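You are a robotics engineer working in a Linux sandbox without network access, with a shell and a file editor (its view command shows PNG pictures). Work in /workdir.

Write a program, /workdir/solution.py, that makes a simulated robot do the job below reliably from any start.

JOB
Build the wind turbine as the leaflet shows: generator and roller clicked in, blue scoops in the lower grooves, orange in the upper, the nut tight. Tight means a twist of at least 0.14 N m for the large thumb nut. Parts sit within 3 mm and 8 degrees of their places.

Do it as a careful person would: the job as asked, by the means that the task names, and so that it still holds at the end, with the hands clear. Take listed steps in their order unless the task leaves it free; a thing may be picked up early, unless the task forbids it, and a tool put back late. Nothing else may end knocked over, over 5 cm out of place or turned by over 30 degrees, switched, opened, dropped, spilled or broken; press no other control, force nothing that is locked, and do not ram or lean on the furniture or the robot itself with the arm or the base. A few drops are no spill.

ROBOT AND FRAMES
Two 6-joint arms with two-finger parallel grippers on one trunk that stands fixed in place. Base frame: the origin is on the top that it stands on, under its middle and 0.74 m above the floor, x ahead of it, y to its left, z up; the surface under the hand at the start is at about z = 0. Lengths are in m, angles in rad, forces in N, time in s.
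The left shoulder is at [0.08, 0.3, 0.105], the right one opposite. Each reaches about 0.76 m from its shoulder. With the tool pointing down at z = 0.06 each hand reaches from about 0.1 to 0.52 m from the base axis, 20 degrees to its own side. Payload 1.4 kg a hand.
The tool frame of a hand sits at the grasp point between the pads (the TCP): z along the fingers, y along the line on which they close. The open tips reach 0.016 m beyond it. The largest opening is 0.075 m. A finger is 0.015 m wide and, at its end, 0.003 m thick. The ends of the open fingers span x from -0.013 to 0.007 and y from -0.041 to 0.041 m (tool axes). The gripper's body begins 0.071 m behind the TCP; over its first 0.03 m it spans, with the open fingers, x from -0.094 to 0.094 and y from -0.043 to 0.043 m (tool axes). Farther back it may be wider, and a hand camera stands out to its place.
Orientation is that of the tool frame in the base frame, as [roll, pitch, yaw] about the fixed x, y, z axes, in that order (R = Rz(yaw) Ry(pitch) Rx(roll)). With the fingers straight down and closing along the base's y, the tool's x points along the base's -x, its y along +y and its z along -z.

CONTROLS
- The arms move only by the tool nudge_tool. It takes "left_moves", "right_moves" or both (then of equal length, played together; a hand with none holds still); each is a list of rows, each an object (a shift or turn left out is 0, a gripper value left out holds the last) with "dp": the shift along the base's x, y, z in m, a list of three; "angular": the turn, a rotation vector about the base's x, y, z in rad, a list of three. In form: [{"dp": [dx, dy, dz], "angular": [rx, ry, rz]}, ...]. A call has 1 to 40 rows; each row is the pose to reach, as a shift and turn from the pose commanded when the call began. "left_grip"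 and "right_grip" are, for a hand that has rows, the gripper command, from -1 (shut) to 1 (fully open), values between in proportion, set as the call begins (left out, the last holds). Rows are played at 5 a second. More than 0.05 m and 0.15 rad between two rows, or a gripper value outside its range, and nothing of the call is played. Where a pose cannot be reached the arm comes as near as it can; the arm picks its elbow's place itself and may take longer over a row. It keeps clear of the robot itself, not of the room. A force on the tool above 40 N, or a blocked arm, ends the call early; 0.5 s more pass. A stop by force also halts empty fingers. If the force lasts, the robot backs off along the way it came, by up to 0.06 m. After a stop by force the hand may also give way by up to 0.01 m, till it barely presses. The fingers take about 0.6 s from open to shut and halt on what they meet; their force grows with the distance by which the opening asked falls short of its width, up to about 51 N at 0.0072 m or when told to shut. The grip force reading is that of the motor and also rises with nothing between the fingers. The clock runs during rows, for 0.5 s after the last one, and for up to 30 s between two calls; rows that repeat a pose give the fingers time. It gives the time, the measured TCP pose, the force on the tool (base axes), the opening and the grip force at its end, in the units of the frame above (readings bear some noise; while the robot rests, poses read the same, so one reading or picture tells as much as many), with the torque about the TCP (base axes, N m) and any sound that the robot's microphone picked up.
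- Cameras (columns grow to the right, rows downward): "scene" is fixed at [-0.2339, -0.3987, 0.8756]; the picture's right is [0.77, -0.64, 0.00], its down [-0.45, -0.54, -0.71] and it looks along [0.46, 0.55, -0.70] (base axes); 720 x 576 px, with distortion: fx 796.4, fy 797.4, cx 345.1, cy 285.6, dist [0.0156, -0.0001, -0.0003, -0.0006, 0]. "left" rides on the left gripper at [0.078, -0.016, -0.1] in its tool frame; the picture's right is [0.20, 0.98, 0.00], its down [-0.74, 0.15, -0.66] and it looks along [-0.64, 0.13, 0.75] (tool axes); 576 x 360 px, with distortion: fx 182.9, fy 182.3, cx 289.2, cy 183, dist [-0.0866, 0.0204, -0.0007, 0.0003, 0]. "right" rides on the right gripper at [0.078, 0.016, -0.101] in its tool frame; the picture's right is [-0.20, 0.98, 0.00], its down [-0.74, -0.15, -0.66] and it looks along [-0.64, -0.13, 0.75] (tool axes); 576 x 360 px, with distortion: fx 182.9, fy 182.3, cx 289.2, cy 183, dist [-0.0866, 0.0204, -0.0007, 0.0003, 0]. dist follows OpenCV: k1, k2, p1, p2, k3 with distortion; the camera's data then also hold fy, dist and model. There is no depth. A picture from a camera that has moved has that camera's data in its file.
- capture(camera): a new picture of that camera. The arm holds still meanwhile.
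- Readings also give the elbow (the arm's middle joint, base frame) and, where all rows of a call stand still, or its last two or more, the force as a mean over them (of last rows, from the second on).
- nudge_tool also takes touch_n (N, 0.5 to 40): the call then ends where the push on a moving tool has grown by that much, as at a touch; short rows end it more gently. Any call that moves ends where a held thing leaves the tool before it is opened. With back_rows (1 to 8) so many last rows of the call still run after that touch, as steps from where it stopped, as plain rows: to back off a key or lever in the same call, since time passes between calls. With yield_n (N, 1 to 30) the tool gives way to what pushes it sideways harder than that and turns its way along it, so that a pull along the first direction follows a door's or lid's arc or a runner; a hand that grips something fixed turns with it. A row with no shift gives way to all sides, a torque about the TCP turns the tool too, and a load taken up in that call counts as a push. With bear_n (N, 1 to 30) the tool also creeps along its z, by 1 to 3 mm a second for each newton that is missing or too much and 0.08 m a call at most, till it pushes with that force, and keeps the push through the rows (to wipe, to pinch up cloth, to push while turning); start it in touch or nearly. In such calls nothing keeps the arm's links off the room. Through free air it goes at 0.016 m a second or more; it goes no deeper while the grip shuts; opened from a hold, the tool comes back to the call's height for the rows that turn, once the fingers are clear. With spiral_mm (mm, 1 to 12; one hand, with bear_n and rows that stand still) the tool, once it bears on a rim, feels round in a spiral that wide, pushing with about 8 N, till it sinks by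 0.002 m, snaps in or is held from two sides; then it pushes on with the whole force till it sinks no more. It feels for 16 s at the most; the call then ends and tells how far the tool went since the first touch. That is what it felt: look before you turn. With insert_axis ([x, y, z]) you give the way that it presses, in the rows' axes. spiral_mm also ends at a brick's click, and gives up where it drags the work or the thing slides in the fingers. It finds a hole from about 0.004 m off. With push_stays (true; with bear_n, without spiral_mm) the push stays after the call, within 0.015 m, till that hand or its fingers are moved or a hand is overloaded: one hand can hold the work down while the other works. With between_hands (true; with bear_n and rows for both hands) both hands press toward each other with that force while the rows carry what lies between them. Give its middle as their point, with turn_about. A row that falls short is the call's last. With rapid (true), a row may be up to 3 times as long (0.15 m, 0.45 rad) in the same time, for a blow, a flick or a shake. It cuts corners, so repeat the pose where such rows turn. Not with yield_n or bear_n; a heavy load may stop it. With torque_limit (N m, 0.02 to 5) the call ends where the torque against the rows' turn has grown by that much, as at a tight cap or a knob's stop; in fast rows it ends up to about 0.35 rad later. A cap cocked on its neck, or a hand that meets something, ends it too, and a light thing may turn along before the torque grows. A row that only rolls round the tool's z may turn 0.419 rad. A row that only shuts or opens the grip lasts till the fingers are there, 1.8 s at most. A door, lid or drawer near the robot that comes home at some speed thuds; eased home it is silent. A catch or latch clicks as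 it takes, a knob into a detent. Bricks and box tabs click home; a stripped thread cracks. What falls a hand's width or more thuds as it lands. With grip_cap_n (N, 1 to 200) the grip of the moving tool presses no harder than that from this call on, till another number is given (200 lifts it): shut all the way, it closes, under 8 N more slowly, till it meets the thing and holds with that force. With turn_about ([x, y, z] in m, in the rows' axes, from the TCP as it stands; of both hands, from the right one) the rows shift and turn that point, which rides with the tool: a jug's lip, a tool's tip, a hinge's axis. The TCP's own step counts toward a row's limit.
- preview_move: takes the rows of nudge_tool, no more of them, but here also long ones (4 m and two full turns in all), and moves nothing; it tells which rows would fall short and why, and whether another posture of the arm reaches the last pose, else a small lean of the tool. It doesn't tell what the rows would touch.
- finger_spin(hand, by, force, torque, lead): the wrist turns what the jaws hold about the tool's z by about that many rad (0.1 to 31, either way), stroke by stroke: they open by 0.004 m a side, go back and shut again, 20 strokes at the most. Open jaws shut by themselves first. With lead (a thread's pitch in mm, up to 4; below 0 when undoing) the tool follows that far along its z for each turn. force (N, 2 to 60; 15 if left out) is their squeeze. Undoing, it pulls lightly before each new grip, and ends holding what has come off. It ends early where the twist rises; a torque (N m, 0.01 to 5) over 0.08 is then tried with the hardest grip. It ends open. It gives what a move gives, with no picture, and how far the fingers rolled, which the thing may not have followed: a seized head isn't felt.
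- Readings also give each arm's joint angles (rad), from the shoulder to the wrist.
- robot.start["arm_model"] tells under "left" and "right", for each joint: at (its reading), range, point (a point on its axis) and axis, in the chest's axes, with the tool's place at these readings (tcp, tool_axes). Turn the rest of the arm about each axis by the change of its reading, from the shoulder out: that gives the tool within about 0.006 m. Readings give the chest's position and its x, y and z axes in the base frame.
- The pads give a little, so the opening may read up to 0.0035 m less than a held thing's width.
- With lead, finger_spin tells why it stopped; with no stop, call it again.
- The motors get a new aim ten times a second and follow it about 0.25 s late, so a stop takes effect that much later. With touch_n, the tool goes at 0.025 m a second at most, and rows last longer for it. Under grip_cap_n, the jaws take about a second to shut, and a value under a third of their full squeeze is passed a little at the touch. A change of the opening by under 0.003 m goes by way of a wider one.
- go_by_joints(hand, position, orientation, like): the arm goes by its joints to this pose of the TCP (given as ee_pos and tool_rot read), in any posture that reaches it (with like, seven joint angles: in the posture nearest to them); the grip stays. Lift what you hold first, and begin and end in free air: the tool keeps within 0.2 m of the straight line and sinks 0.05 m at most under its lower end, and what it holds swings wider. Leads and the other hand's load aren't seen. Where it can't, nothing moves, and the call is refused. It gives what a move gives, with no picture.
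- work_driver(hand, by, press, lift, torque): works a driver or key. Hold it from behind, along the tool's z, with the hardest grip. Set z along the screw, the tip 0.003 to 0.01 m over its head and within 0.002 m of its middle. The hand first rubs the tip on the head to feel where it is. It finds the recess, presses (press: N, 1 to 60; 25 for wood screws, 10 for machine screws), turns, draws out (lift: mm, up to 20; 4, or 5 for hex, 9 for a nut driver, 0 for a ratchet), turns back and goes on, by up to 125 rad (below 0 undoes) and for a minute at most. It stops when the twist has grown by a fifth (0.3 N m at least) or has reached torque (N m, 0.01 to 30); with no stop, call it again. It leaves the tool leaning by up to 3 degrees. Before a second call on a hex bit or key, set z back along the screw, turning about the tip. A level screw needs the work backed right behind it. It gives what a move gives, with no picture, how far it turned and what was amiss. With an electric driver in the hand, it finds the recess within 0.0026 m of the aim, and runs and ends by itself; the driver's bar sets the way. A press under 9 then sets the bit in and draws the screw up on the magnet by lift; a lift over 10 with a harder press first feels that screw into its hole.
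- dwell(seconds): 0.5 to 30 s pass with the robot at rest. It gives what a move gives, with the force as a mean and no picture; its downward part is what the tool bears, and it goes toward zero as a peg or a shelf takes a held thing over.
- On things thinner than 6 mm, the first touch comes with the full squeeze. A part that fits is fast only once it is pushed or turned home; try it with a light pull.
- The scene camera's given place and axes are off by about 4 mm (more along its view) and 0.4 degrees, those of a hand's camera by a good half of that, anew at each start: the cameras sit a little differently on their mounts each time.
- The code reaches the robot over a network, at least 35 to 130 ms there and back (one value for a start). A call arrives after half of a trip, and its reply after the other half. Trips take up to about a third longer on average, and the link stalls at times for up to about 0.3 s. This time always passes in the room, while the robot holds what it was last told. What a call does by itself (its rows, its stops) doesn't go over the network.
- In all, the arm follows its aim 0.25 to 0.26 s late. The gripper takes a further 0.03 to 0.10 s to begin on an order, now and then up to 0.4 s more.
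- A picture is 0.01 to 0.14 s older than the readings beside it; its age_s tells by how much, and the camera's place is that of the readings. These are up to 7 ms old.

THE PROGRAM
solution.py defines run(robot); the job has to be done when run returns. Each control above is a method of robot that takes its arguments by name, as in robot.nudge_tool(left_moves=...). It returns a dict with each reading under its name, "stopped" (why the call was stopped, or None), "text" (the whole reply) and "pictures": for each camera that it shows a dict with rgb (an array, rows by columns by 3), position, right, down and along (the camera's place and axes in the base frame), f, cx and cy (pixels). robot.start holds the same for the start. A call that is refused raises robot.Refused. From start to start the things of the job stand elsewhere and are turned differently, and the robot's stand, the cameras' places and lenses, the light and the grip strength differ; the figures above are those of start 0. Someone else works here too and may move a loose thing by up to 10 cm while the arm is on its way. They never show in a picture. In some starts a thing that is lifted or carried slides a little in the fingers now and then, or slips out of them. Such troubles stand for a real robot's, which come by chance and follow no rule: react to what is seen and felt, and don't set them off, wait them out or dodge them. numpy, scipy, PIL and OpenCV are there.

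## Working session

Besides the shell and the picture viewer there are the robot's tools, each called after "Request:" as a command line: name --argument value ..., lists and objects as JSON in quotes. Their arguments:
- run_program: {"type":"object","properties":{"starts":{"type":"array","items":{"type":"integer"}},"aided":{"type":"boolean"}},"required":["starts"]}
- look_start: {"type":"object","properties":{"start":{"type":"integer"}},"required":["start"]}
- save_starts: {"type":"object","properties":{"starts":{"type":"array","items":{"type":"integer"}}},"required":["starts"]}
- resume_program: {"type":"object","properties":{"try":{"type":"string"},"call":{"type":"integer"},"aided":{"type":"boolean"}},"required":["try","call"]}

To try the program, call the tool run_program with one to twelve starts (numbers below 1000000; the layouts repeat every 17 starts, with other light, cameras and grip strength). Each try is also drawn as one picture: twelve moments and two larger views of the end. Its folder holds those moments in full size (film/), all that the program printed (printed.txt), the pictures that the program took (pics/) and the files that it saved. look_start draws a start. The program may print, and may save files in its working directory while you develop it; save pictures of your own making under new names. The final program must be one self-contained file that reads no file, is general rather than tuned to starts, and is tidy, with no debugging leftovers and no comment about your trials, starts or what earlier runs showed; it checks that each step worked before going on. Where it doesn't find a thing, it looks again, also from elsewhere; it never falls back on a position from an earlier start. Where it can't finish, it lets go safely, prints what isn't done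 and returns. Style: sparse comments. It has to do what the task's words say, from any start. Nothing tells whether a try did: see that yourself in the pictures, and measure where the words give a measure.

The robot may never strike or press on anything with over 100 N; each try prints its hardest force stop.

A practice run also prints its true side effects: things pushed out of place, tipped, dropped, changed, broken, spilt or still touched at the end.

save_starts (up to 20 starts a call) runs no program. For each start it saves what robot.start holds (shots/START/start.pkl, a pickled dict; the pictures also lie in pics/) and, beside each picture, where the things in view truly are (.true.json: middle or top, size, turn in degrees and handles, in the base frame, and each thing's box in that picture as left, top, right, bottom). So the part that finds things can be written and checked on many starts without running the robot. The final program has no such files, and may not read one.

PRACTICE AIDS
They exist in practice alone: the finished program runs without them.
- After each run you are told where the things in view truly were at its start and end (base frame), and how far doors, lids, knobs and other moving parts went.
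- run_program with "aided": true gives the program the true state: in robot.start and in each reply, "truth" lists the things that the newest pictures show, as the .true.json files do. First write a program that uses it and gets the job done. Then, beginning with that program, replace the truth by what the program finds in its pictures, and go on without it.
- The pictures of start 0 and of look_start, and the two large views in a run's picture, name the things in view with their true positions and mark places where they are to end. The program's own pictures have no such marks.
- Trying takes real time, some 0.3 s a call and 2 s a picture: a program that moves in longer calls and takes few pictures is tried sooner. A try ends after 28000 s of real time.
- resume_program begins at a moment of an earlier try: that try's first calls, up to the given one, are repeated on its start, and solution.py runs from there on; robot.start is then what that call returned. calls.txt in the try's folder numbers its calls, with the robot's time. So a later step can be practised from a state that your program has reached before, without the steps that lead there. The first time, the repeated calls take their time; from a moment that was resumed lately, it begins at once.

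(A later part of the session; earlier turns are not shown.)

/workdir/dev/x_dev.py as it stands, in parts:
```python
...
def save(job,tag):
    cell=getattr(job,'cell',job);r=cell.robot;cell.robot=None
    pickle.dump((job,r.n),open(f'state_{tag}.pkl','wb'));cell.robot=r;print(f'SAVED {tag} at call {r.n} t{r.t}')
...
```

```bash
cd /workdir && cat dev/h_plan.py dev/i_job.py
```

```text
from g_cell import *


# --------------------------------------------------------- choosing grasps

# Width between the pads, height of the finger tips on the part (mm), leans of the hand, the best first (degrees), squeeze (N).
Hold = collections.namedtuple('Hold', 'width tip tilts squeeze')
HOLDS = {
    'generator': Hold(28, 9, (0, 10, 20, 35), 40), 'roller': Hold(14, 2, (10, 0, 20, 35), 40),
    'bearing': Hold(22, 1, (45, 40, 35, 25), 25), 'wheel': Hold(56, 1.5, (45, 40, 35, 25), 25),
    'plate': Hold(18, 43, (37, 42), 40), 'blue': Hold(2, 42, (20, 10, 30), 30), 'orange': Hold(2, 42, (20, 10, 30), 30),
    'disc': Hold(18, 4, (22, 30, 38), 40), 'nut': Hold(30, 2.5, (25, 32, 40), 25),
}
Plan = collections.namedtuple('Plan', 'cost arm part grasp spot')


def grasp_pose(point, yaw, tilt):
    """The tool's pose that has the lowest point of the finger tips at this point of a part."""
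    R = hand_rotation(yaw, tilt)
    forward_by = min(7, 1 + tilt / DEG / 7)
    return Pose(point - R @ (forward_by, 0, 16) * MM + (7 - forward_by) * MM * np.sin(tilt) * UP, R)


def grasps(kind):
    """Ways to hold a part as (cost, the tool's pose in the part's frame)."""
    hold = HOLDS[kind]
    for rank, tilt in enumerate(np.array(hold.tilts) * DEG):
        if kind in SCOOPS:
            for arc, side in itertools.product(np.linspace(-45, 45, 7) * DEG, (-1, 1)):
                yield 0.5 * rank + arc ** 2, grasp_pose(polar(arc, 17 * MM, hold.tip * MM), arc + side * np.pi / 2, tilt)
        else:
            for yaw in np.arange(0, 120, 15) * DEG if kind == 'plate' else (0,):
                yield 0.5 * rank, grasp_pose(hold.tip * MM * UP, yaw, tilt)


def turns(kind):
    """Turns about its axis that leave a part as it was."""
    yaws = (0,) if kind in SCOOPS else THIRDS if kind == 'plate' else np.arange(0, 360, 12) * DEG
    return [upright((0, 0, 0), yaw) for yaw in yaws]


def open_gap(kind):
    return min((HOLDS[kind].width + 16) * MM, WIDEST)


def hover_height(kind):
    return SHAPES[kind].height + (12 - HOLDS[kind].tip) * MM


def effort(arm, poses, rises, obstacles, gap):
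    """How awkward each tool pose is, taken at each of these heights above it; infinite where it can't be taken."""
    postures = [[arm.tool.angles_for(pose.raised(dz)) for dz in rises] for pose in poses]
    room = np.array([min(map(arm.tool.room, column)) for column in postures])
    costs, within = np.full(len(poses), np.inf), np.flatnonzero(room > 0.04)
    if len(within):
        free = arm.clearance([q for i in within for q in postures[i]], obstacles, gap).reshape(len(within), -1).min(1)
        wrist = np.array([postures[i][0][4:] for i in within])
        costs[within] = np.where(free > 2 * MM, 0.1 / room[within] + 8 * MM / np.clip(free, MM, 0.03) + 0.15 * norm(wrist) ** 2, np.inf)
    return costs


def easiest(arm, places, holds, rises, obstacles, gap):
    """For each grasp, the least effort among these poses of the part, and the number of that pose."""
    costs = effort(arm, [place @ grasp for grasp in holds for place in places], rises, obstacles, gap).reshape(len(holds), -1)
    return costs.min(1), costs.argmin(1)


def free_spots(cell, kind, without, count=10):
    """Places on the table that have room for a part and lie well within the reach of the building arm."""
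    root = arm_root(cell.arms[0].hand) * (1, 1, 0)
    spots = np.array([root + polar(a, r, 0.01) for a in np.arange(-80, 81, 5) * DEG for r in np.arange(0.22, 0.47, 0.03)])
    room = np.min([solid.distance(thing.world.local(spots)) for thing in cell.fixtures + cell.bounds + cell.things()
                   if thing is not without for solid in thing.shape.solids], axis=0) - SHAPES[kind].radius
    merit = np.where(room > 0.015, np.minimum(room, 0.06) - 0.1 * norm(spots - cell.base.world.p), -np.inf)
    chosen = []
    while len(chosen) < count and np.isfinite(merit.max()):
        chosen.append(spots[merit.argmax()] * (1, 1, 0))
        merit[norm(spots - chosen[-1]) < 0.08] = -np.inf
    return chosen


def standing(kind, spots):
    """Different poses of a part on these spots."""
    span = 360 if kind in SCOOPS else 120 if kind == 'plate' else 1
    return [upright(spot, yaw) for spot in spots for yaw in np.arange(0, span, 30) * DEG]


def table_efforts(arm, part, poses, holds):
    """The least effort for each pose of a part on the table and each grasp, and the turn that goes with it."""
    kind, obstacles = part.kind, [thing for thing in arm.cell.obstacles() if thing is not part]
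    results = [easiest(arm, [pose @ turn for turn in turns(kind)], holds, (0, hover_height(kind)), obstacles, open_gap(kind))
               for pose in poses]
    return np.array([costs for costs, _ in results]), np.array([turn for _, turn in results])


def plan_fetch(cell, kind, holds, own_costs, fitting_costs):
    """The easiest way to get a part into the building hand: at once, or by way of a spot on the table."""
    builder, plans = cell.arms[0], []
    parts = [part for part in cell.loose if part.kind == kind]
    for part in parts:
        (costs,), (turn,) = table_efforts(builder, part, [part.world], holds)
        best = np.argmin(costs + own_costs + fitting_costs)
        plans.append(Plan((costs + own_costs + fitting_costs)[best], builder, part, turns(kind)[turn[best]] @ holds[best], None))
    finals = np.argsort(own_costs + fitting_costs)[:2]
    for arm, detour in zip(cell.arms, (3, 6)):
        for part in parts:
            if min(plan.cost for plan in plans) < (own_costs + fitting_costs).min() + detour + 1.5:
                break
            (costs,), (turn,) = table_efforts(arm, part, [part.world], holds)
            firsts = [i for i in np.argsort(costs + 0.3 * own_costs)[:3] if np.isfinite(costs[i])]
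            poses = standing(kind, free_spots(cell, kind, part))
            if firsts and poses:
                onward = table_efforts(builder, part, poses, [holds[i] for i in finals])[0] + (own_costs + fitting_costs)[finals]
                totals = table_efforts(arm, part, poses, [holds[i] for i in firsts])[0] + costs[firsts] + onward.min(1)[:, None]
                totals += 2 * norm([pose.p - part.world.p for pose in poses])[:, None]
                spot, first = np.unravel_index(totals.argmin(), totals.shape)
                best = firsts[first]
                plans.append(Plan(totals.min() + detour, arm, part, turns(kind)[turn[best]] @ holds[best], poses[spot]))
    plan = min(plans, key=lambda plan: plan.cost)
    if np.isinf(plan.cost):
        raise Setback(f'there is no way to grasp the {kind}')
    return plan
from h_plan import *


# ---------------------------------------------------------- handling parts

def pivoting(lever):
    """Maps the shift and turn of a pivot to those of a frame to which the lever leads from it."""
    A = np.eye(6)
    A[:3, 3:] = np.cross(np.eye(3), lever).T
    return A


def grip_doubt(part, across, down, pitch):
    """Covariance of a held part that may shift along the pads (mm) and swing between them (degrees)."""
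    sway = 8 if part.kind in SCOOPS else 0.7
    axes = np.array([np.cross((0, 1, 0), part.state.R[:, 2]), (0, 1, 0), part.state.R[:, 2]]).T
    A = pivoting(part.state.p - PINCH) @ np.kron(np.eye(2), axes)
    A = A * np.r_[np.array([across, 0.2 + sway / 5, down]) * MM, np.array([sway, pitch, sway + 3]) * DEG]
    return A @ A.T


PINCH = np.array([0, 0, 0.012])
SHAFT_TOP = 0.195
# The leaflet's steps: kind, and the height on the shaft (mm) and turn (degrees) of those that go on it.
LEAFLET = (('generator',), ('roller',), ('bearing', 37), ('wheel', 45), ('plate', 58), *[('blue',)] * 3,
           ('plate', 114, 60), *[('orange',)] * 3, ('disc', 170), ('nut', 184))
SLIDERS = ('bearing', 'wheel')


class Job:
    def __init__(self, robot):
        self.cell = Cell(robot)

    def observe(self, arm, reaches=(5, 3, 2)):
        views = self.cell.view(arm), self.cell.view()
        if arm.held:
            self.notice_slide(arm, views[0])
        return self.cell.look(*views, reaches=reaches)

    def notice_slide(self, arm, view):
        part = arm.held
        before, cov = part.state, grip_doubt(part, 2, 5, 6)
        pixels = view.project(part.world(skin(part.kind)))
        outlines = Belief().assume(part, cov).fit(self.cell.sightings([view], [part]), (10, 5, 3, 2))
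        moved = norm(view.project(part.world(skin(part.kind))) - pixels).mean()
        if moved > 1.2 and agrees(outlines, part, 0.6):
            print('slid', round(moved, 1), part.state.minus(before) / np.repeat([MM, DEG], 3))
            self.cell.belief.loosen(part, cov)
        else:
            part.state = before

    def take_over(self, arm, part, grasp):
        """The pads centre the part and line it up with themselves; along them it stays where it stood."""
        A = pivoting(grasp.inv().p - PINCH)
        keep = A @ np.diag([1, 0, 1, 0, 1, 0]) @ np.linalg.inv(A)
        self.cell.belief.attach(part, arm.tool, keep)
        part.state = grasp.inv().plus(keep @ part.state.minus(grasp.inv()))
        self.cell.belief.loosen(part, grip_doubt(part, 0.6, 0.4, 1.5))
        self.cell.loose.remove(part)
        arm.held = part

    def pick(self, arm, part, grasp):
        cell, hold, planned = self.cell, HOLDS[part.kind], part.world
        arm.travel((part.world @ grasp).raised(hover_height(part.kind)))
        arm.grip(open_gap(part.kind))
        cell.belief.loosen(part, doubt(3, 0, 0, 15))
        self.observe(arm, (10, 5, 3, 2))
        moved = part.world.minus(planned)
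        if part not in cell.loose or norm(moved[:3]) > 8 * MM or abs(moved[5]) > 12 * DEG:
            raise Setback(f'the {part.kind} is not where it was')
        arm.slide((part.world @ grasp).raised(4 * MM), 0.02)
        self.observe(arm)
        arm.trim(part.world @ grasp, 0.01)
        off = (arm.tool.world.inv() @ part.world).minus(grasp.inv())
        arm.play([arm.aim] * 7, 0, grip_cap_n=hold.squeeze)
        print('pick off', off[:3] / MM, 'closed', (arm.tool.world.inv() @ part.world).minus(grasp.inv())[:3] / MM, 'gap', round(arm.gap / MM, 1))
        if part not in cell.loose or not max(hold.width - 3.5, 1) < arm.gap / MM < hold.width + 4.5:
            arm.grip(open_gap(part.kind))
            arm.slide(arm.tool.world.raised(0.03), 0.04)
            raise Setback(f'the fingers missed the {part.kind}')
        self.take_over(arm, part, grasp)
        arm.slide(arm.tool.world.raised(0.02), 0.04)
        self.observe(arm, (10, 5, 3, 2))

    def set_down(self, arm, poses):
        cell, part = self.cell, arm.held
        costs, turn = table_efforts(arm, part, poses, [part.state.inv()])
        best = costs.argmin()
        if np.isinf(costs.min()):
            raise Setback(f'there is no room to put down the {part.kind}')
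        pose = poses[best] @ turns(part.kind)[turn[best, 0]]
        arm.travel(pose.raised(0.015) @ part.state.inv())
        self.observe(arm)
        arm.slide(pose.raised(3 * MM) @ part.state.inv(), 0.02)
        arm.trim(pose.raised(-1.5 * MM) @ part.state.inv(), 0.01)
        part.state, part.parent, arm.held = upright(part.world.p * (1, 1, 0), part.world.yaw), None, None
        cell.loose.append(part)
        cell.belief.assume(part, doubt(3, yaw=10))
        arm.grip(open_gap(part.kind))
        arm.slide(arm.tool.world.raised(hover_height(part.kind) + 0.01), 0.03)
        self.observe(arm)

    def seats(self, kind, height=None, yaw=0):
        """The frames in which the next part of this kind may end, and how far above them it enters."""
        cell = self.cell
        if kind in SCOOPS:
            plate = [part for part in cell.fitted if part.kind == 'plate'][-1]
            grooves = [Node(turn @ GROOVE, plate) for turn in turns('plate')]
            return [groove for groove in grooves
                    if all(norm(groove.world.p - part.world.p) > 0.01 for part in cell.fitted)], GROOVE_DEPTH
        if kind == 'generator':
            parent, pose, depth = cell.base, Pose((0.035, 0, 0.016)), 5 * MM
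        elif kind == 'roller':
            parent, pose, depth = cell.fitted[0], Pose((0, 0, 0.026)), 9 * MM
        else:
            parent, pose, depth = cell.base, upright(height * MM * UP, yaw * DEG), SHAFT_TOP - height * MM
        return [Node(pose @ turn, parent) for turn in turns(kind)], depth

    def fitting_efforts(self, kind, seats, depth, holds):
        rises = (depth - 0.07 if kind in SLIDERS else 0, depth + 0.012)
        return easiest(self.cell.arms[0], [seat.world for seat in seats], holds, rises, self.cell.obstacles(), open_gap(kind) - 8 * MM)

    def fetch(self, kind, seats, depth):
        """Gets a part of this kind into the building hand, held so that it can be fitted."""
        cell = self.cell
        builder, helper = cell.arms
        own_costs, holds = zip(*grasps(kind))
        fitting_costs = self.fitting_efforts(kind, seats, depth, holds)[0]
        for _ in range(3):
            cell.survey(builder, lambda: any(part.kind == kind for part in cell.loose))
            if not any(part.kind == kind for part in cell.loose):
                raise Setback(f'no {kind} is in sight')
            plan = plan_fetch(cell, kind, holds, np.array(own_costs), fitting_costs)
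            print('plan', kind, round(plan.cost, 1), plan.arm.hand, (plan.part.world.p[:2] / MM).round(), 'tilt', round(np.arccos(-plan.grasp.R[2, 2]) / DEG),
                  'arc', round(heading(plan.grasp((0.004, 0, 0.016))) / DEG), 'spot', plan.spot and (plan.spot.p / MM).round())
            if plan.arm is helper:
                cell.park(builder)
                cell.survey(helper, lambda: helper.surveys >= 2)
            self.pick(plan.arm, plan.part, plan.grasp)
            if plan.spot is None:
                return
            self.set_down(plan.arm, [plan.spot])
            if plan.arm is helper:
                cell.park(helper)
        raise Setback(f'the {kind} could not be brought within reach')

    def over(self, seat, height):
        """The tool's pose that holds the part this high over its seat."""
        return seat.world.raised(height) @ self.cell.arms[0].held.state.inv()

    def offset(self, seat):
        return self.cell.arms[0].held.world.p - seat.world.p

    def enter(self, seat, depth):
        arm = self.cell.arms[0]
        arm.travel(self.over(seat, depth + 0.012))
        self.observe(arm, (8, 4, 2))
        arm.slide(self.over(seat, depth + 6 * MM), 0.015)
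        arm.trim(self.over(seat, depth + 3 * MM), 0.01)
        self.observe(arm)
        self.note(seat, 'lined')
        arm.trim(self.over(seat, max(depth - 8 * MM, -1.5 * MM)), 0.008)
        self.note(seat, 'entered')

    def note(self, seat, tag):
        pass

    def lower(self, seat, depth):
        """Down the shaft as far as the hand can go."""
        arm = self.cell.arms[0]
        heights = np.linspace(depth - 8 * MM, -1.5 * MM, 60)
        free = arm.clearance([arm.tool.angles_for(self.over(seat, h)) for h in heights], self.cell.obstacles(arm))
        lowest = heights[max(np.sum(np.minimum.accumulate(free) > 2 * MM) - 1, 0)]
        arm.slide(self.over(seat, lowest + 4 * MM), 0.04, 0)
        arm.trim(self.over(seat, lowest), 0.01)
        self.note(seat, 'lowered')

    def click_in(self, seat):
        cell, arm = self.cell, self.cell.arms[0]
        wanted, start = len(cell.fitted) + 1, arm.aim
        for push in np.arange(2, 13, 2) * MM:
            if cell.clicks >= wanted or arm.force[2] > 26:
                break
            arm.play(arm.ramp(start.raised(-push), 0.01) + [start.raised(-push)])
            self.note(seat, 'pressed')
        arm.play(arm.ramp(start, 0.02))

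    def let_go(self, seat):
        cell, arm = self.cell, self.cell.arms[0]
        part, arm.held = arm.held, None
        part.state, part.parent = seat.state, seat.parent
        cell.fitted.append(part)
        cell.belief.assume(part, doubt(0.4, 1.5, 2, 5) if part.kind in SCOOPS else doubt(0.2, 1.5, 0.3, 5))
        arm.grip(open_gap(part.kind) - 8 * MM)
        arm.slide(arm.tool.world.raised(hover_height(part.kind)), 0.03)
        outlines = self.observe(arm)
        print('let go', part.kind, matched(outlines, part), part.state.minus(seat.state) / np.repeat([MM, DEG], 3))

    def fit(self, kind, *place):
        cell = self.cell
        seats, depth = self.seats(kind, *place)
        self.fetch(kind, seats, depth)
        (cost,), (best,) = self.fitting_efforts(kind, seats, depth, [cell.arms[0].held.state.inv()])
        if np.isinf(cost):
            raise Setback(f'the {kind} sits badly in the fingers')
        seat = self.seat = seats[best]
        self.enter(seat, depth)
        if kind in ('generator', 'roller'):
            self.click_in(seat)
        elif kind not in SCOOPS:
            self.lower(seat, depth)
        self.let_go(seat)
```

```bash
cd /workdir && cat dev/x_dev.py dev/x_fake.py dev/x_util.py dev/x_ba.py; cat tmp/mont.py tmp/fake.py; ls runs tmp; nproc; free -g
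```

```text
import os
os.environ['OPENBLAS_NUM_THREADS']='1'
from x_util import *
import g_cell
from g_cell import *
class Tap:
    def __init__(s,robot,n=0): s.r=robot;s.start=robot.start;s.Refused=robot.Refused;s.n=n;s.t=robot.start.get('time',0);s.truth=robot.start.get('truth') or [];s.last=robot.start
    def __getattr__(s,name):
        if name.startswith('_') or name=='r': raise AttributeError(name)
        def call(**k):
            s.n+=1;r=getattr(s.r,name)(**k);s.t=r.get('time',s.t)
            if name=='capture': s.truth=(s.truth if s.prev=='capture' else [])+(r.get('truth') or [])
            else: s.last=r
            s.prev=name
            extra=[l for l in r['text'].split('\n') if l and not l.startswith(('stops so far','time','left_','right_','chest','left joints','right joints'))] if name!='capture' else []
            if extra: print(f'  [{s.n} t{s.t}]',' | '.join(extra)[:300])
            return r
        return call
    prev=''
def err(cell,t):
    c=[x for x in cell.robot.truth if KIND.get(x['name'])==t.kind]
    if not c: return None
    mid=t.world((.009*(t.kind in SCOOPS),0,t.shape.height/2))
    x=min(c,key=lambda x:norm(mid-x['centre']))
    if norm(mid-x['centre'])>.03 and len(c)<KIT[t.kind]: return None
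    e=list(((mid-x['centre'])*1000).round(1))
    if t.kind in('plate',)+SCOOPS: e.append(round(wrap(t.world.yaw-true_pose(x).yaw,2*np.pi/(3 if t.kind=='plate' else 1))/DEG,1))
    return '('+' '.join(f'{v:g}' for v in e)+(f' tilt {x["tilt"]}/{t.world.lean/DEG:.1f}' if x['tilt'] or t.world.lean>.01 else '')+')'
_update=Cell.update
VERBOSE=[0]
def update(self,views,reaches=(5,3,2)):
    t0=time.time();o,odd=_update(self,views,reaches);r=self.robot
    for v in views: cv2.imwrite(f'v{r.n:04d}_{"s" if v.node is self.scene_camera else "h"}.jpg',overlay(v,o,2)[...,::-1] if v.node is self.scene_camera else overlay(v,o,2)[::-1,::-1,::-1])
    if odd or VERBOSE[0]: print(f'  [{r.n} t{r.t}] look',matched(o),f'{time.time()-t0:.1f}s','ODD' if odd else '',*[f'{t.kind}{err(self,t)}' for t in odd])
    return o,odd
Cell.update=update
_add=Cell.add_loose
def add_loose(self,part,view):
    _add(self,part,view);print(f'  [{self.robot.n}] found',part.kind,(part.world.p[:2]*1000).round(),err(self,part))
Cell.add_loose=add_loose
def save(job,tag):
    cell=getattr(job,'cell',job);r=cell.robot;cell.robot=None
    pickle.dump((job,r.n),open(f'state_{tag}.pkl','wb'));cell.robot=r;print(f'SAVED {tag} at call {r.n} t{r.t}')
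def load(robot,path):
    job,n=pickle.load(open('/workdir/runs/'+path+'.pkl','rb'));cell=getattr(job,'cell',job);cell.robot=Tap(robot,n)
    SHAPES['other kit']=cell.bounds[1].shape
    for t in cell.things()+cell.fixtures+cell.bounds: t.shape=SHAPES[t.kind]
    return job
def report(cell): print('errors',*[f'{t.kind}{err(cell,t)}' for t in cell.things()[1:]])
from i_job import *
def truth_of(cell,t):
    c=[x for x in cell.robot.truth if KIND.get(x['name'])==t.kind]
    mid=t.world((.009*(t.kind in SCOOPS),0,t.shape.height/2))
    return min(c,key=lambda x:norm(mid-x['centre'])) if c else None
def f1(v): return ' '.join(f'{x:.1f}'.replace('.0','') for x in v)
def tell(cell,t,tag=''):
    x=truth_of(cell,t);a=cell.arms[0]
    print(f'[{cell.robot.n}]',tag,t.kind,'est',f1((t.world.p-cell.base.world.p)*1000),'lean',f1(t.world.R[:2,2]/DEG),'true',x and (f1((np.array(x['centre'])-np.round(cell.base.world.p/.005)*.005)*1000),f1(np.array(x['foot_top_z'])*1000),x['yaw'],x['tilt']),'err',err(cell,t),'base',f1(wrap(cell.base.world.p[:2]*1000,5)),'lag',f1(a.aim.minus(a.reading)[:3]*1000),'F',f1(a.force))
def quick_plan(job,kind,places,rises,arm=None,only=None):
    cell=job.cell;arm=arm or cell.arms[0];own,G=zip(*(only or grasps(kind)));obs=cell.obstacles(arm)
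    pc,pi=easiest(arm,places,G,rises,obs,(HOLDS[kind].width+8)*MM) if places else (np.zeros(len(G)),np.zeros(len(G),int));best=(np.inf,)
    for part in [t for t in cell.loose if t.kind==kind]:
        kc,ki=easiest(arm,[part.world@t for t in turns(kind)],G,(0,hover_height(kind)),[t for t in obs if t is not part],open_gap(kind))
        tot=kc+pc+own;j=tot.argmin()
        if tot[j]<best[0]: best=(tot[j],part,j,ki[j])
    c,part,j,k=best;part.state=part.state@turns(kind)[k]
    print('plan',kind,round(c,1),'tilt',round(np.arccos(-G[j].R[2,2])/DEG))
    return part,G[j],pi[j]
def note(self,seat,tag):
    cell=self.cell;a=cell.arms[0];part=a.held
    if cell.robot.prev!='capture' and AIDED[0]: cv2.imwrite(f'v{cell.robot.n+1:04d}_h.jpg',overlay(cell.view(a),[],2)[::-1,::-1,::-1])
    x=truth_of(cell,part);b=np.r_[wrap(cell.base.world.p[:2],.005),0];mid=part.world((.009*(part.kind in SCOOPS),0,part.shape.height/2))
    print(f'[{cell.robot.n}]',part.kind,tag,'off',f1(self.offset(seat)*1e3),*(('| err',f1((mid-b-x['centre'])*1e3),'| foot',round(x['foot_top_z'][0]*1e3),'tilt',x['tilt'],f'({part.world.lean/DEG:.1f})') if x else ()),'| lag',f1(a.aim.minus(a.reading)[:3]*1000),'| F',f1(a.force))
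Job.note=note
AIDED=[1]
"""Kinematic stand-in for the robot, to debug program logic offline."""
from x_dev import *
RGB=np.array(list(COLOURS.values()),np.float32)
WIDTH={'generator':28,'roller':14,'bearing':22,'wheel':56,'plate':18,'blue':2,'orange':2,'disc':18,'nut':30}
class Fake:
    class Refused(Exception): pass
    def __init__(s,i):
        s.start,s.parts,s.base=load_start(i);s.t=0;s.rng=np.random.default_rng(i);s.twin=Cell(s);s.arms={a.hand:a for a in s.twin.arms}
        s.twin.base=s.base;s.twin.loose=s.parts;s.twin.fixtures.append(Node(Pose(),s.base,'leaflets'));s.turn=0
        for k in KIT:
            while s.twin.missing(k):
                p=s.base.world.p+[s.rng.uniform(-.2,.12),s.rng.uniform(-.3,.35),0]
                if all(norm(p-t.world.p)>t.shape.radius+SHAPES[k].radius+.025 for t in s.twin.things()) and norm(p[:2]-(.06,.3))>.18: s.parts.append(Node(Pose(p),None,k))
        s.pose={h:a.reading for h,a in s.arms.items()};s.cmd=dict(s.pose);s.gap={h:.075 for h in SIDE};s.held={h:None for h in SIDE}
        for a in s.arms.values(): a.tool.correct(s.rng.normal(size=24)*np.sqrt(Tool.VARIANCE)*.6,0)
        s.pics=dict(s.start['pictures']);s.start=dict(s.start,pictures={c:s.capture(c)['pictures'][c] for c in s.pics},truth=s.truth())
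    def truth(s):
        N={v:k for k,v in KIND.items()}
        return [dict(name=N[t.kind],centre=t.world((.009*(t.kind in SCOOPS),0,t.shape.height/2)).tolist(),yaw=t.world.yaw/DEG-90*(t.kind in SCOOPS),tilt=round(t.world.lean/DEG),foot_top_z=[t.world.p[2],0]) for t in s.parts]
    def capture(s,camera):
        node=s.twin.scene_camera if camera=='scene' else s.arms[camera].camera;pic=s.pics[camera];v=View(pic,node);h,w=pic['rgb'].shape[:2]
        if 'rays' not in pic: pic['rays']=v.rays(np.stack(np.meshgrid(np.arange(w),np.arange(h)),-1).astype(float))@node.world.R
        im=RGB[cast(s.twin.scene(v),node.world.p,pic['rays']@node.world.R.T)[1]].reshape(h,w,3)
        return dict(pictures={camera:dict(pic,rgb=cv2.GaussianBlur(im,(0,0),.8).astype(np.uint8))},text='',truth=s.truth())
    def reply(s):
        r=dict(time=round(s.t,1),stopped=None,text='')
        for h,P in s.pose.items(): r.update({h+'_ee_pos':P.p.tolist(),h+'_tool_rot':Rotation.from_matrix(P.R).as_euler('xyz').tolist(),h+'_finger_gap':s.gap[h],h+'_contact_force':[0,0,0],h+'_wrist_torque':[0,0,0],h+'_grip_force':0})
        return s.twin.take(r)
    def floor(s,t):
        if norm((t.world.p-s.base.world.p)[:2])>.045: return 0
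        return dict(generator=16,roller=42,bearing=37,wheel=45,plate=58+56*any(x.kind=='plate' and x is not t and x.world.p[2]>.03 for x in s.parts),blue=61,orange=117,disc=170,nut=184)[t.kind]*MM
    def go_by_joints(s,hand,position,orientation): s.pose[hand]=s.cmd[hand]=Pose(position,Rotation.from_euler('xyz',orientation).as_matrix());return s.reply()
    def dwell(s,seconds): s.t+=seconds;return s.reply()
    def nudge_tool(s,**k):
        for h,a in s.arms.items():
            rows=k.get(h+'_moves')
            if not rows: continue
            st=np.array([[0]*6]+[r['dp']+r['angular'] for r in rows]);ps=[s.cmd[h].plus(x) for x in st];d=np.array([b.minus(c) for c,b in zip(ps,ps[1:])])
            assert len(rows)<=40 and norm(d[:,:3]).max()<=.05 and norm(d[:,3:]).max()<=.15,d
            g=k.get(h+'_grip');t=s.held[h]
            if g is not None:
                g=.0375*(g+1)
                if t and g>s.gap[h]:
                    W=t.world;z=s.floor(t);t.parent=None;t.state=upright((*W.p[:2],z),W.yaw);s.held[h]=t=None;print(f'   (fake: fell {(W.p[2]-z)*1000:.0f} mm)')
                elif not t:
                    for x in s.parts:
                        if g<WIDTH[x.kind]*MM<s.gap[h] and min(q.distance(x.world.local(a.tool.world([(0.003,0,.012)])))[0] for q in x.shape.solids)<.003:
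                            x.state=a.tool.world.inv()@x.world;x.parent=a.tool;s.held[h]=t=x;s.gap[h]=WIDTH[x.kind]*MM-.0005;break
                if not t: s.gap[h]=g
            s.pose[h]=s.cmd[h]=ps[-1];s.t+=.2*len(rows)+.5
            if t:
                s.reply();s.pose[h]=s.pose[h].raised(max(0,s.floor(t)-t.world.p[2]))
        return s.reply()
import sys,pickle,time
sys.path.insert(0,'/workdir/dev')
from c_vision import *
from x_sheet import sheet
np.set_printoptions(precision=2,suppress=True,linewidth=200)
KIND={'ball bearing':'bearing','drive wheel':'wheel','rotor plate':'plate','blue scoop':'blue','orange scoop':'orange','rotor disc':'disc','generator':'generator','drive roller':'roller','large thumb nut':'nut'}
def true_pose(t):
    k=KIND[t['name']];yaw=t['yaw']*DEG;p=np.array([*t['centre'][:2],t['foot_top_z'][0]])
    if k in('blue','orange'):
        yaw+=np.pi/2;p=p-polar(yaw,.009)
    return upright(p,yaw)
def true_nodes(truth):
    out=[]
    for t in truth:
        if t['name'] in KIND:
            k=KIND[t['name']];out.append(Node(true_pose(t),None,k))
    return out
def read_pose(r,h): return Pose(r[h+'_ee_pos'],Rotation.from_euler('xyz',r[h+'_tool_rot']).as_matrix())
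def rgb_of(view): return np.clip(cv2.transform(view.image,np.linalg.inv(OPPONENT)),0,255).astype(np.uint8)
def overlay(view,outlines,z=2,crop=None):
    im=rgb_of(view);x0=y0=0
    if crop is not None:
        x0,y0,x1,y1=[int(v) for v in crop];x0=max(x0,0);y0=max(y0,0);im=im[y0:y1,x0:x1]
    im=cv2.resize(im,None,fx=z,fy=z,interpolation=cv2.INTER_CUBIC)
    for o in outlines:
        if o.view is not view or not o.count: continue
        miss,w,_=o.misfit(1);pts=o.thing.world(o.points)
        for p,m,ww in zip((view.project(pts)-(x0,y0)+.5)*z-.5,miss,w):
            if abs(p).max()<1e4: cv2.circle(im,(int(p[0]*16),int(p[1]*16)),12,(0,255,0) if abs(m)<1 and ww>0 else (255,0,255),-1,cv2.LINE_AA,4)
    return im

def masked(view,scene,im=None):
    im=rgb_of(view) if im is None else im
    h,w=im.shape[:2];px=np.stack(np.meshgrid(np.arange(w),np.arange(h)),-1).reshape(-1,2).astype(float)
    m=(cast(scene,view.node.world.p,view.rays(px))[1].reshape(h,w)==PAINT['unknown']).astype(np.uint8)
    im[cv2.morphologyEx(m,cv2.MORPH_GRADIENT,np.ones((2,2)))>0]=(255,255,0);return im
import json
SH={0:(.345,.125),1:(.345,.175),2:(.345,.275),3:(.295,.025),4:(.295,.075),5:(.345,.075),6:(.345,.175),7:(.345,.125),8:(.345,.225),9:(.345,.075),10:(.295,.125),11:(.345,.175),12:(.345,.175),13:(.345,.175),14:(.295,.125),15:(.345,.275),16:(.345,.475)}
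SAVED=list(range(34))+[50,67,84]
def load_start(i):
    d=pickle.load(open(f'/workdir/shots/{i}/start.pkl','rb'));tr={}
    for j in [k for k in SAVED if k%17==i%17]:
        for c in ('scene','left','right'):
            for t in json.load(open(f'/workdir/shots/{j}/pics/000_{c}.true.json'))['things']:
                if t['name'] in KIND and not any(n==t['name'] and norm(np.array(p)-t['centre'])<.005 for n,p in tr): tr[(t['name'],tuple(t['centre']))]=t
    return d,true_nodes(tr.values()),Node(upright([*SH[i%17],0],-np.pi/2),None,'base')
def gripper_nodes(tool,gap): return [Node(Pose((0,s*gap/2,0)),tool,k) for s,k in ((1,'finger+'),(-1,'finger-'),(0,'palm'))]
from x_util import *
PRE={'base':('bx','by','bz','boss','shaft','sock','led'),'generator':('gen','col','pin'),'roller':('rol',),'bearing':('bea','seal'),'wheel':('whe',),'plate':('pla','hub','gro'),'blue':('sco',),'orange':('sco',),'disc':('dis',),'nut':('nut',),'finger+':('fin',),'finger-':('fin',)}
def pts_of(shape,o):
    pose=o.thing.world;eye=o.view.node.world.p;step=3*o.view.scale(pose(o.thing.shape.middle))
    return np.vstack([c[0] for s in shape.solids for c in s.curves(pose.local(eye),step)])
def bundle(B,sightings,things,D,iters=4,reach=2.5,fixed=('hub_z','dis_top','sco_z')):
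    keys=[k for k in D if k not in fixed and any(k.startswith(PRE[t.kind]) for t in things)];D0=dict(D);N=len(B.cov)
    states,prior=B.snapshot();n=N+len(keys);P=np.eye(n)*4.;P[:N,:N]=prior;x=np.zeros(n)
    for it in range(iters):
        S=make_shapes(D)
        for t in things:t.shape=S[t.kind]
        Q={k:make_shapes({**D,k:D[k]+1e-4}) for k in keys}
        H=np.zeros((n,n));g=np.zeros(n);tot=[];outs=[]
        for v,ts,sc in sightings:
            for t in ts:
                o=Outline(v,t,sc,reach*(2 if it==0 else 1))
                if not o.count:continue
                outs.append(o);miss,w,gr=o.misfit(1.0 if it else 2.);J=np.zeros((len(miss),n));J[:,:N]=gr@(B.twists(t)-B.twists(v.node))
                p0=pts_of(t.shape,o)
                for j,k in enumerate(keys):
                    if k.startswith(PRE[t.kind]):
                        p1=pts_of(Q[k][t.kind],o)
                        if len(p1)==len(p0): J[:,N+j]=np.sum(((p1-p0)[o.index]@t.world.R.T)*gr[:,:3],1)/1e-4
                c=np.flatnonzero(np.abs(J).sum(0));J=J[:,c];H[np.ix_(c,c)]+=J.T@(J*w[:,None])/.25;g[c]+=J.T@(w*miss)/.25;tot+=list(miss[w>.3])
        C=np.linalg.solve(np.eye(n)+P@H,P);x=C@(H@x-g);B.apply(states,x[:N]);B.cov=C[:N,:N]
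        for j,k in enumerate(keys):D[k]=D0[k]+x[N+j]
        print('iter',it,len(tot),np.std(tot))
    print(', '.join(f'{k}={D[k]:.2f}±{np.sqrt(C[N+j,N+j]):.2f}' for j,k in enumerate(keys) if C[N+j,N+j]<3))
    return outs
import sys,glob
from PIL import Image,ImageDraw
run=glob.glob(f'/workdir/runs/{sys.argv[1]}_*')[0];ns=sys.argv[2:];C=min(len(ns),3)
o=Image.new('RGB',(480*C,480*((len(ns)+2)//3)))
for k,n in enumerate(ns):
    a=Image.open(f'{run}/v{int(n):04d}_h.jpg');o.paste(a.crop((390,260,770,640)).resize((480,480),Image.LANCZOS),(k%3*480,k//3*480));ImageDraw.Draw(o).text((k%3*480+4,k//3*480+4),n,fill='yellow')
o.save('/workdir/tmp/a.png')
import sys,os;sys.path.insert(0,'/workdir/dev');sys.path.insert(0,'/workdir');os.chdir('/workdir/tmp/f')
from x_fake import *
import solution
for i in sys.argv[1:]:
    print('=====',i);solution.run(Fake(int(i)))
runs:
002_start5
003_start0
005_start3
006_start3
007_start16
008_start0
009_start0
010_start2
011_start2
012_start2
013_start2
014_start2
015_start2
016_start2
017_start2
018_start2
019_start2
020_start2
021_start2
022_start1
022_start6

tmp:
a.png
b.png
ba3.pkl
base.png
f
fake.py
k.py
m.py
mont.py
o0
o1
plate.png
s0.png
s1.png
s2.png
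s3.png
stick.pkl
t1.py
t10.py
t10b.py
t11.py
t12.py
t13.py
t14.py
t15.py
t16.py
t17.py
t18.py
t19.py
t2.py
t20.py
t21.py
t22.py
t23.py
t3.py
t4.py
t5.py
t6.py
t7.py
t8.py
t9.py
2
               total        used        free      shared  buff/cache   available
Mem:               3           0           3           0           0           3
Swap:              0           0           0
```

View /workdir/start0/pics/000_scene.png

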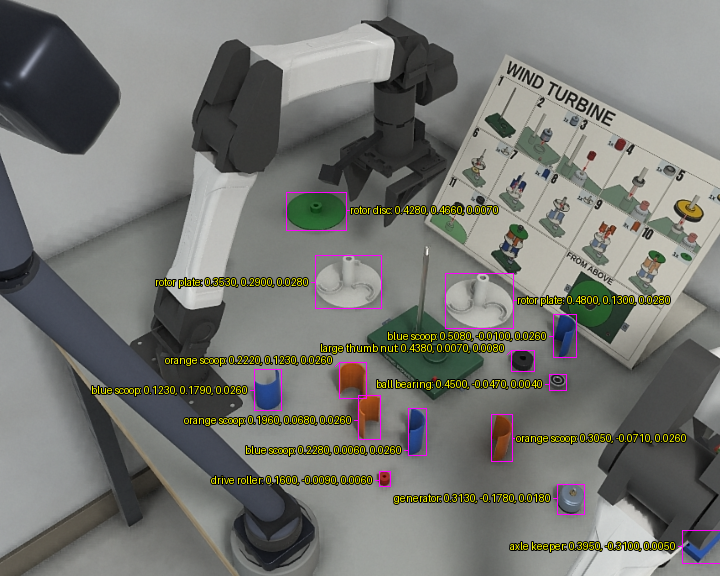

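```bash
cd /workdir && sed -i "s#glob.glob(f'/workdir/runs/{sys.argv\[1\]}_\*')\[0\]#sorted(glob.glob(f'/workdir/runs/{sys.argv[1]}*'))[0]#" tmp/mont.py && cat tmp/mont.py | head -3; tail -25 runs/022_start1/printed.txt; ls runs/022_start1 | tail -30; tail -12 runs/022_start6/printed.txt
```

```text
import sys,glob
from PIL import Image,ImageDraw
run=sorted(glob.glob(f'/workdir/runs/{sys.argv[1]}*'))[0];ns=sys.argv[2:];C=min(len(ns),3)
[165] plate lined off 0.1 -0.5 140.4 | err 5.1 4.5 0.4 | foot 197 tilt 1 (0.1) | lag 1.9 -1.1 1.6 | F 3.8 -1.7 4.5
[167] plate entered off -0.7 -0.7 128.4 | err 4.3 4.4 0.5 | foot 185 tilt 1 (0.2) | lag 2.8 -0.3 2.2 | F 3.2 -1.3 3.8
[170] plate lowered off -0 -0.4 -0.8 | err 5 4.7 -0.8 | foot 57 tilt 1 (0.2) | lag 0.7 0.4 -2.6 | F -1.3 -0.5 8.4
let go plate (251, 367) [ 0.14 -0.18  0.13  0.26 -0.31  0.73]
[174] done plate est -0.2 -0.1 58.1 lean -0.2 0.3 true ('-5 -5 86', '58 114', -89.0, 0) err (3.1 5.9 0.2 -0.2) base -1.6 0.8 lag -1.6 0.5 0.2 F 1.3 -1.1 -2
SAVED s5 at call 174 t224.8
real 188
plan blue 2.9 left [266. 253.] tilt 10 arc 5 spot None
Traceback (most recent call last):
  File "solution.py", line 7, in run
    job.fit(*step);tell(cell,cell.fitted[-1],'done');save(job,f's{k+1}');print('real',round(time.time()-t0))
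    ~~~~~~~^^^^^^^
  File "/workdir/dev/i_job.py", line 202, in fit
    self.fetch(kind, seats, depth)
    ~~~~~~~~~~^^^^^^^^^^^^^^^^^^^^
  File "/workdir/dev/i_job.py", line 139, in fetch
    self.pick(plan.arm, plan.part, plan.grasp)
    ~~~~~~~~~^^^^^^^^^^^^^^^^^^^^^^^^^^^^^^^^^
  File "/workdir/dev/i_job.py", line 70, in pick
    raise Setback(f'the {part.kind} is not where it was')
f_arm.Setback: the blue is not where it was
v0122_h.jpg
v0122_s.jpg
v0125_h.jpg
v0125_s.jpg
v0130_h.jpg
v0130_s.jpg
v0133_h.jpg
v0133_s.jpg
v0137_h.jpg
v0137_s.jpg
v0139_h.jpg
v0142_h.jpg
v0146_h.jpg
v0146_s.jpg
v0150_h.jpg
v0150_s.jpg
v0153_h.jpg
v0153_s.jpg
v0158_h.jpg
v0158_s.jpg
v0161_h.jpg
v0161_s.jpg
v0165_h.jpg
v0165_s.jpg
v0167_h.jpg
v0170_h.jpg
v0174_h.jpg
v0174_s.jpg
v0178_h.jpg
v0178_s.jpg
  File "solution.py", line 7, in run
    job.fit(*step);tell(cell,cell.fitted[-1],'done');save(job,f's{k+1}');print('real',round(time.time()-t0))
    ~~~~~~~^^^^^^^
  File "/workdir/dev/i_job.py", line 202, in fit
    self.fetch(kind, seats, depth)
    ~~~~~~~~~~^^^^^^^^^^^^^^^^^^^^
  File "/workdir/dev/i_job.py", line 139, in fetch
    self.pick(plan.arm, plan.part, plan.grasp)
    ~~~~~~~~~^^^^^^^^^^^^^^^^^^^^^^^^^^^^^^^^^
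  File "/workdir/dev/i_job.py", line 70, in pick
    raise Setback(f'the {part.kind} is not where it was')
f_arm.Setback: the generator is not where it was
```

```bash
cd /workdir && python3 -c "
from PIL import Image
a=Image.open('runs/022_start1/v0178_h.jpg');b=Image.open('runs/022_start6/v0027_h.jpg')
print(a.size)
o=Image.new('RGB',(1152,1100));o.paste(a.crop((0,170,1152,720)),(0,0));o.paste(b.crop((0,170,1152,720)),(0,550));o.save('tmp/a.png')" && grep -v '^  File\|^    ' runs/022_start6/printed.txt | tail -22
```

```text
(1152, 720)
  [5] found disc [177. 466.] (-4 3.4 0)
  [5] found blue [214. 162.] (-1.7 3.4 -0 -0.2)
  [5] found blue [241. 261.] (-1.7 3 -0 1.2)
  [5] found blue [266. 336.] (-1.8 4.6 -0 -0.2)
  [5] found orange [476.  47.] (-1.5 5.8 0 -3.7)
  [5] found orange [419.  15.] (-1.5 4.3 -0 0.3)
  [5] found plate [471. 191.] (-1.8 4.3 0 0.2)
  [5] found plate [455. 369.] (-3 4.4 0 0.3)
  [5] found wheel [231.  44.] (-1.8 3.4 -0.5)
  [5] found generator [174. 285.] (-2.1 2.9 -0.5)
  [5] found roller [307. 256.] (-2.5 3.9 -0.1)
  [7] found nut [ 410. -148.] (0 4.3 -0.8)
  [7] found bearing [365. -84.] (-0.9 3.8 0)
  [9 t20.5] look (763, 807) 0.4s ODD disc(-4.3 4 0)
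  [12] found disc [181. 466.] (-0.3 3.4 0)
  [13 t27.6] look (726, 822) 0.4s ODD generator(2.4 1.6 -0.5)
  [22] found orange [ 173. -151.] (3.4 1.6 -0 2.8)
SAVED s0 at call 22 t44.5
plan generator 2.9 left [179. 284.] tilt 0 arc -12 spot None
Traceback (most recent call last):
f_arm.Setback: the generator is not where it was
```

View /workdir/tmp/a.png

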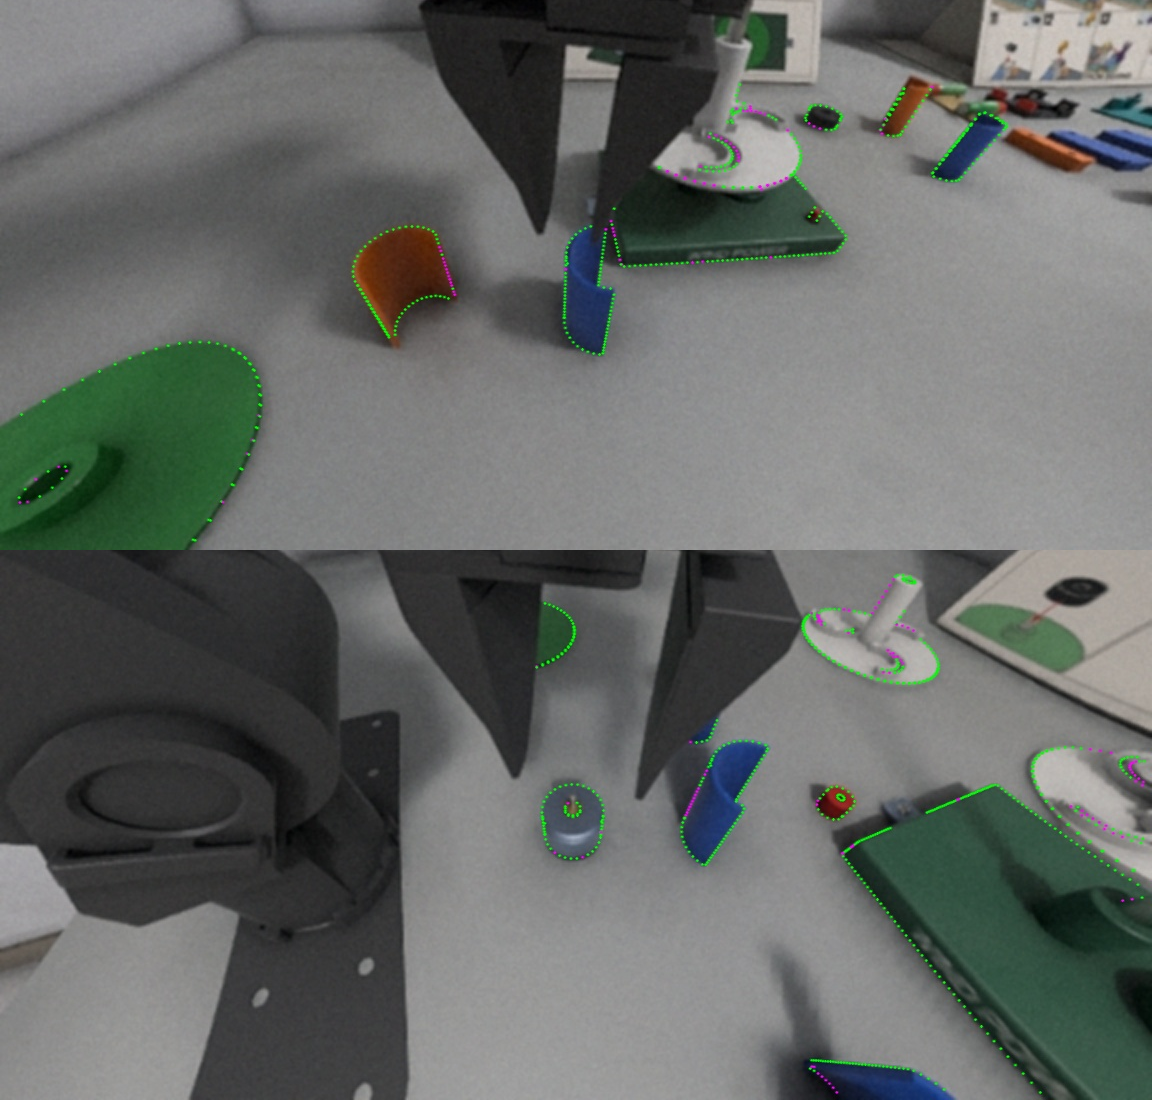

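```bash
cd /workdir && df -h . | tail -1; du -sh runs; ls runs/022_start1/pics | head -8; ls runs/022_start1/pics | wc -l; head -12 runs/022_start1/calls.txt | cut -c1-200; ls runs/022_start1 | grep -v '^v0'; cat runs/022_start1/pics/$(ls runs/022_start1/pics | grep json | head -1) | head -c 600
```

```text
/dev/vda        252G  2.0G   80G   3% /
395M	runs
000_left.json
000_left.png
000_right.json
000_right.png
000_scene.json
000_scene.png
006_scene.json
006_scene.png
184
1 2.1 s nudge_tool
2 2.8 s go_by_joints
3 4.8 s nudge_tool
4 5.5 s go_by_joints
5 5.6 s capture
6 14.3 s nudge_tool
7 14.4 s capture
8 17.8 s nudge_tool
9 17.9 s capture
10 18.1 s capture
11 21.9 s nudge_tool
12 21.9 s capture
calls.txt
film
film.png
pics
printed.txt
solution.py
state_s0.pkl
state_s1.pkl
state_s2.pkl
state_s3.pkl
state_s4.pkl
state_s5.pkl
{"position": [0.3203, 0.28, 0.2293], "right": [-0.2101, 0.9777, -0.009], "down": [0.7319, 0.1635, 0.6615], "along": [0.6482, 0.1323, -0.7499], "f": 182.9, "cx": 289.2, "cy": 183.0, "fy": 182.3, "dist": [-0.0866, 0.0204, -0.0007, 0.0003, 0], "model": "radial", "age_s": 0.028}
```

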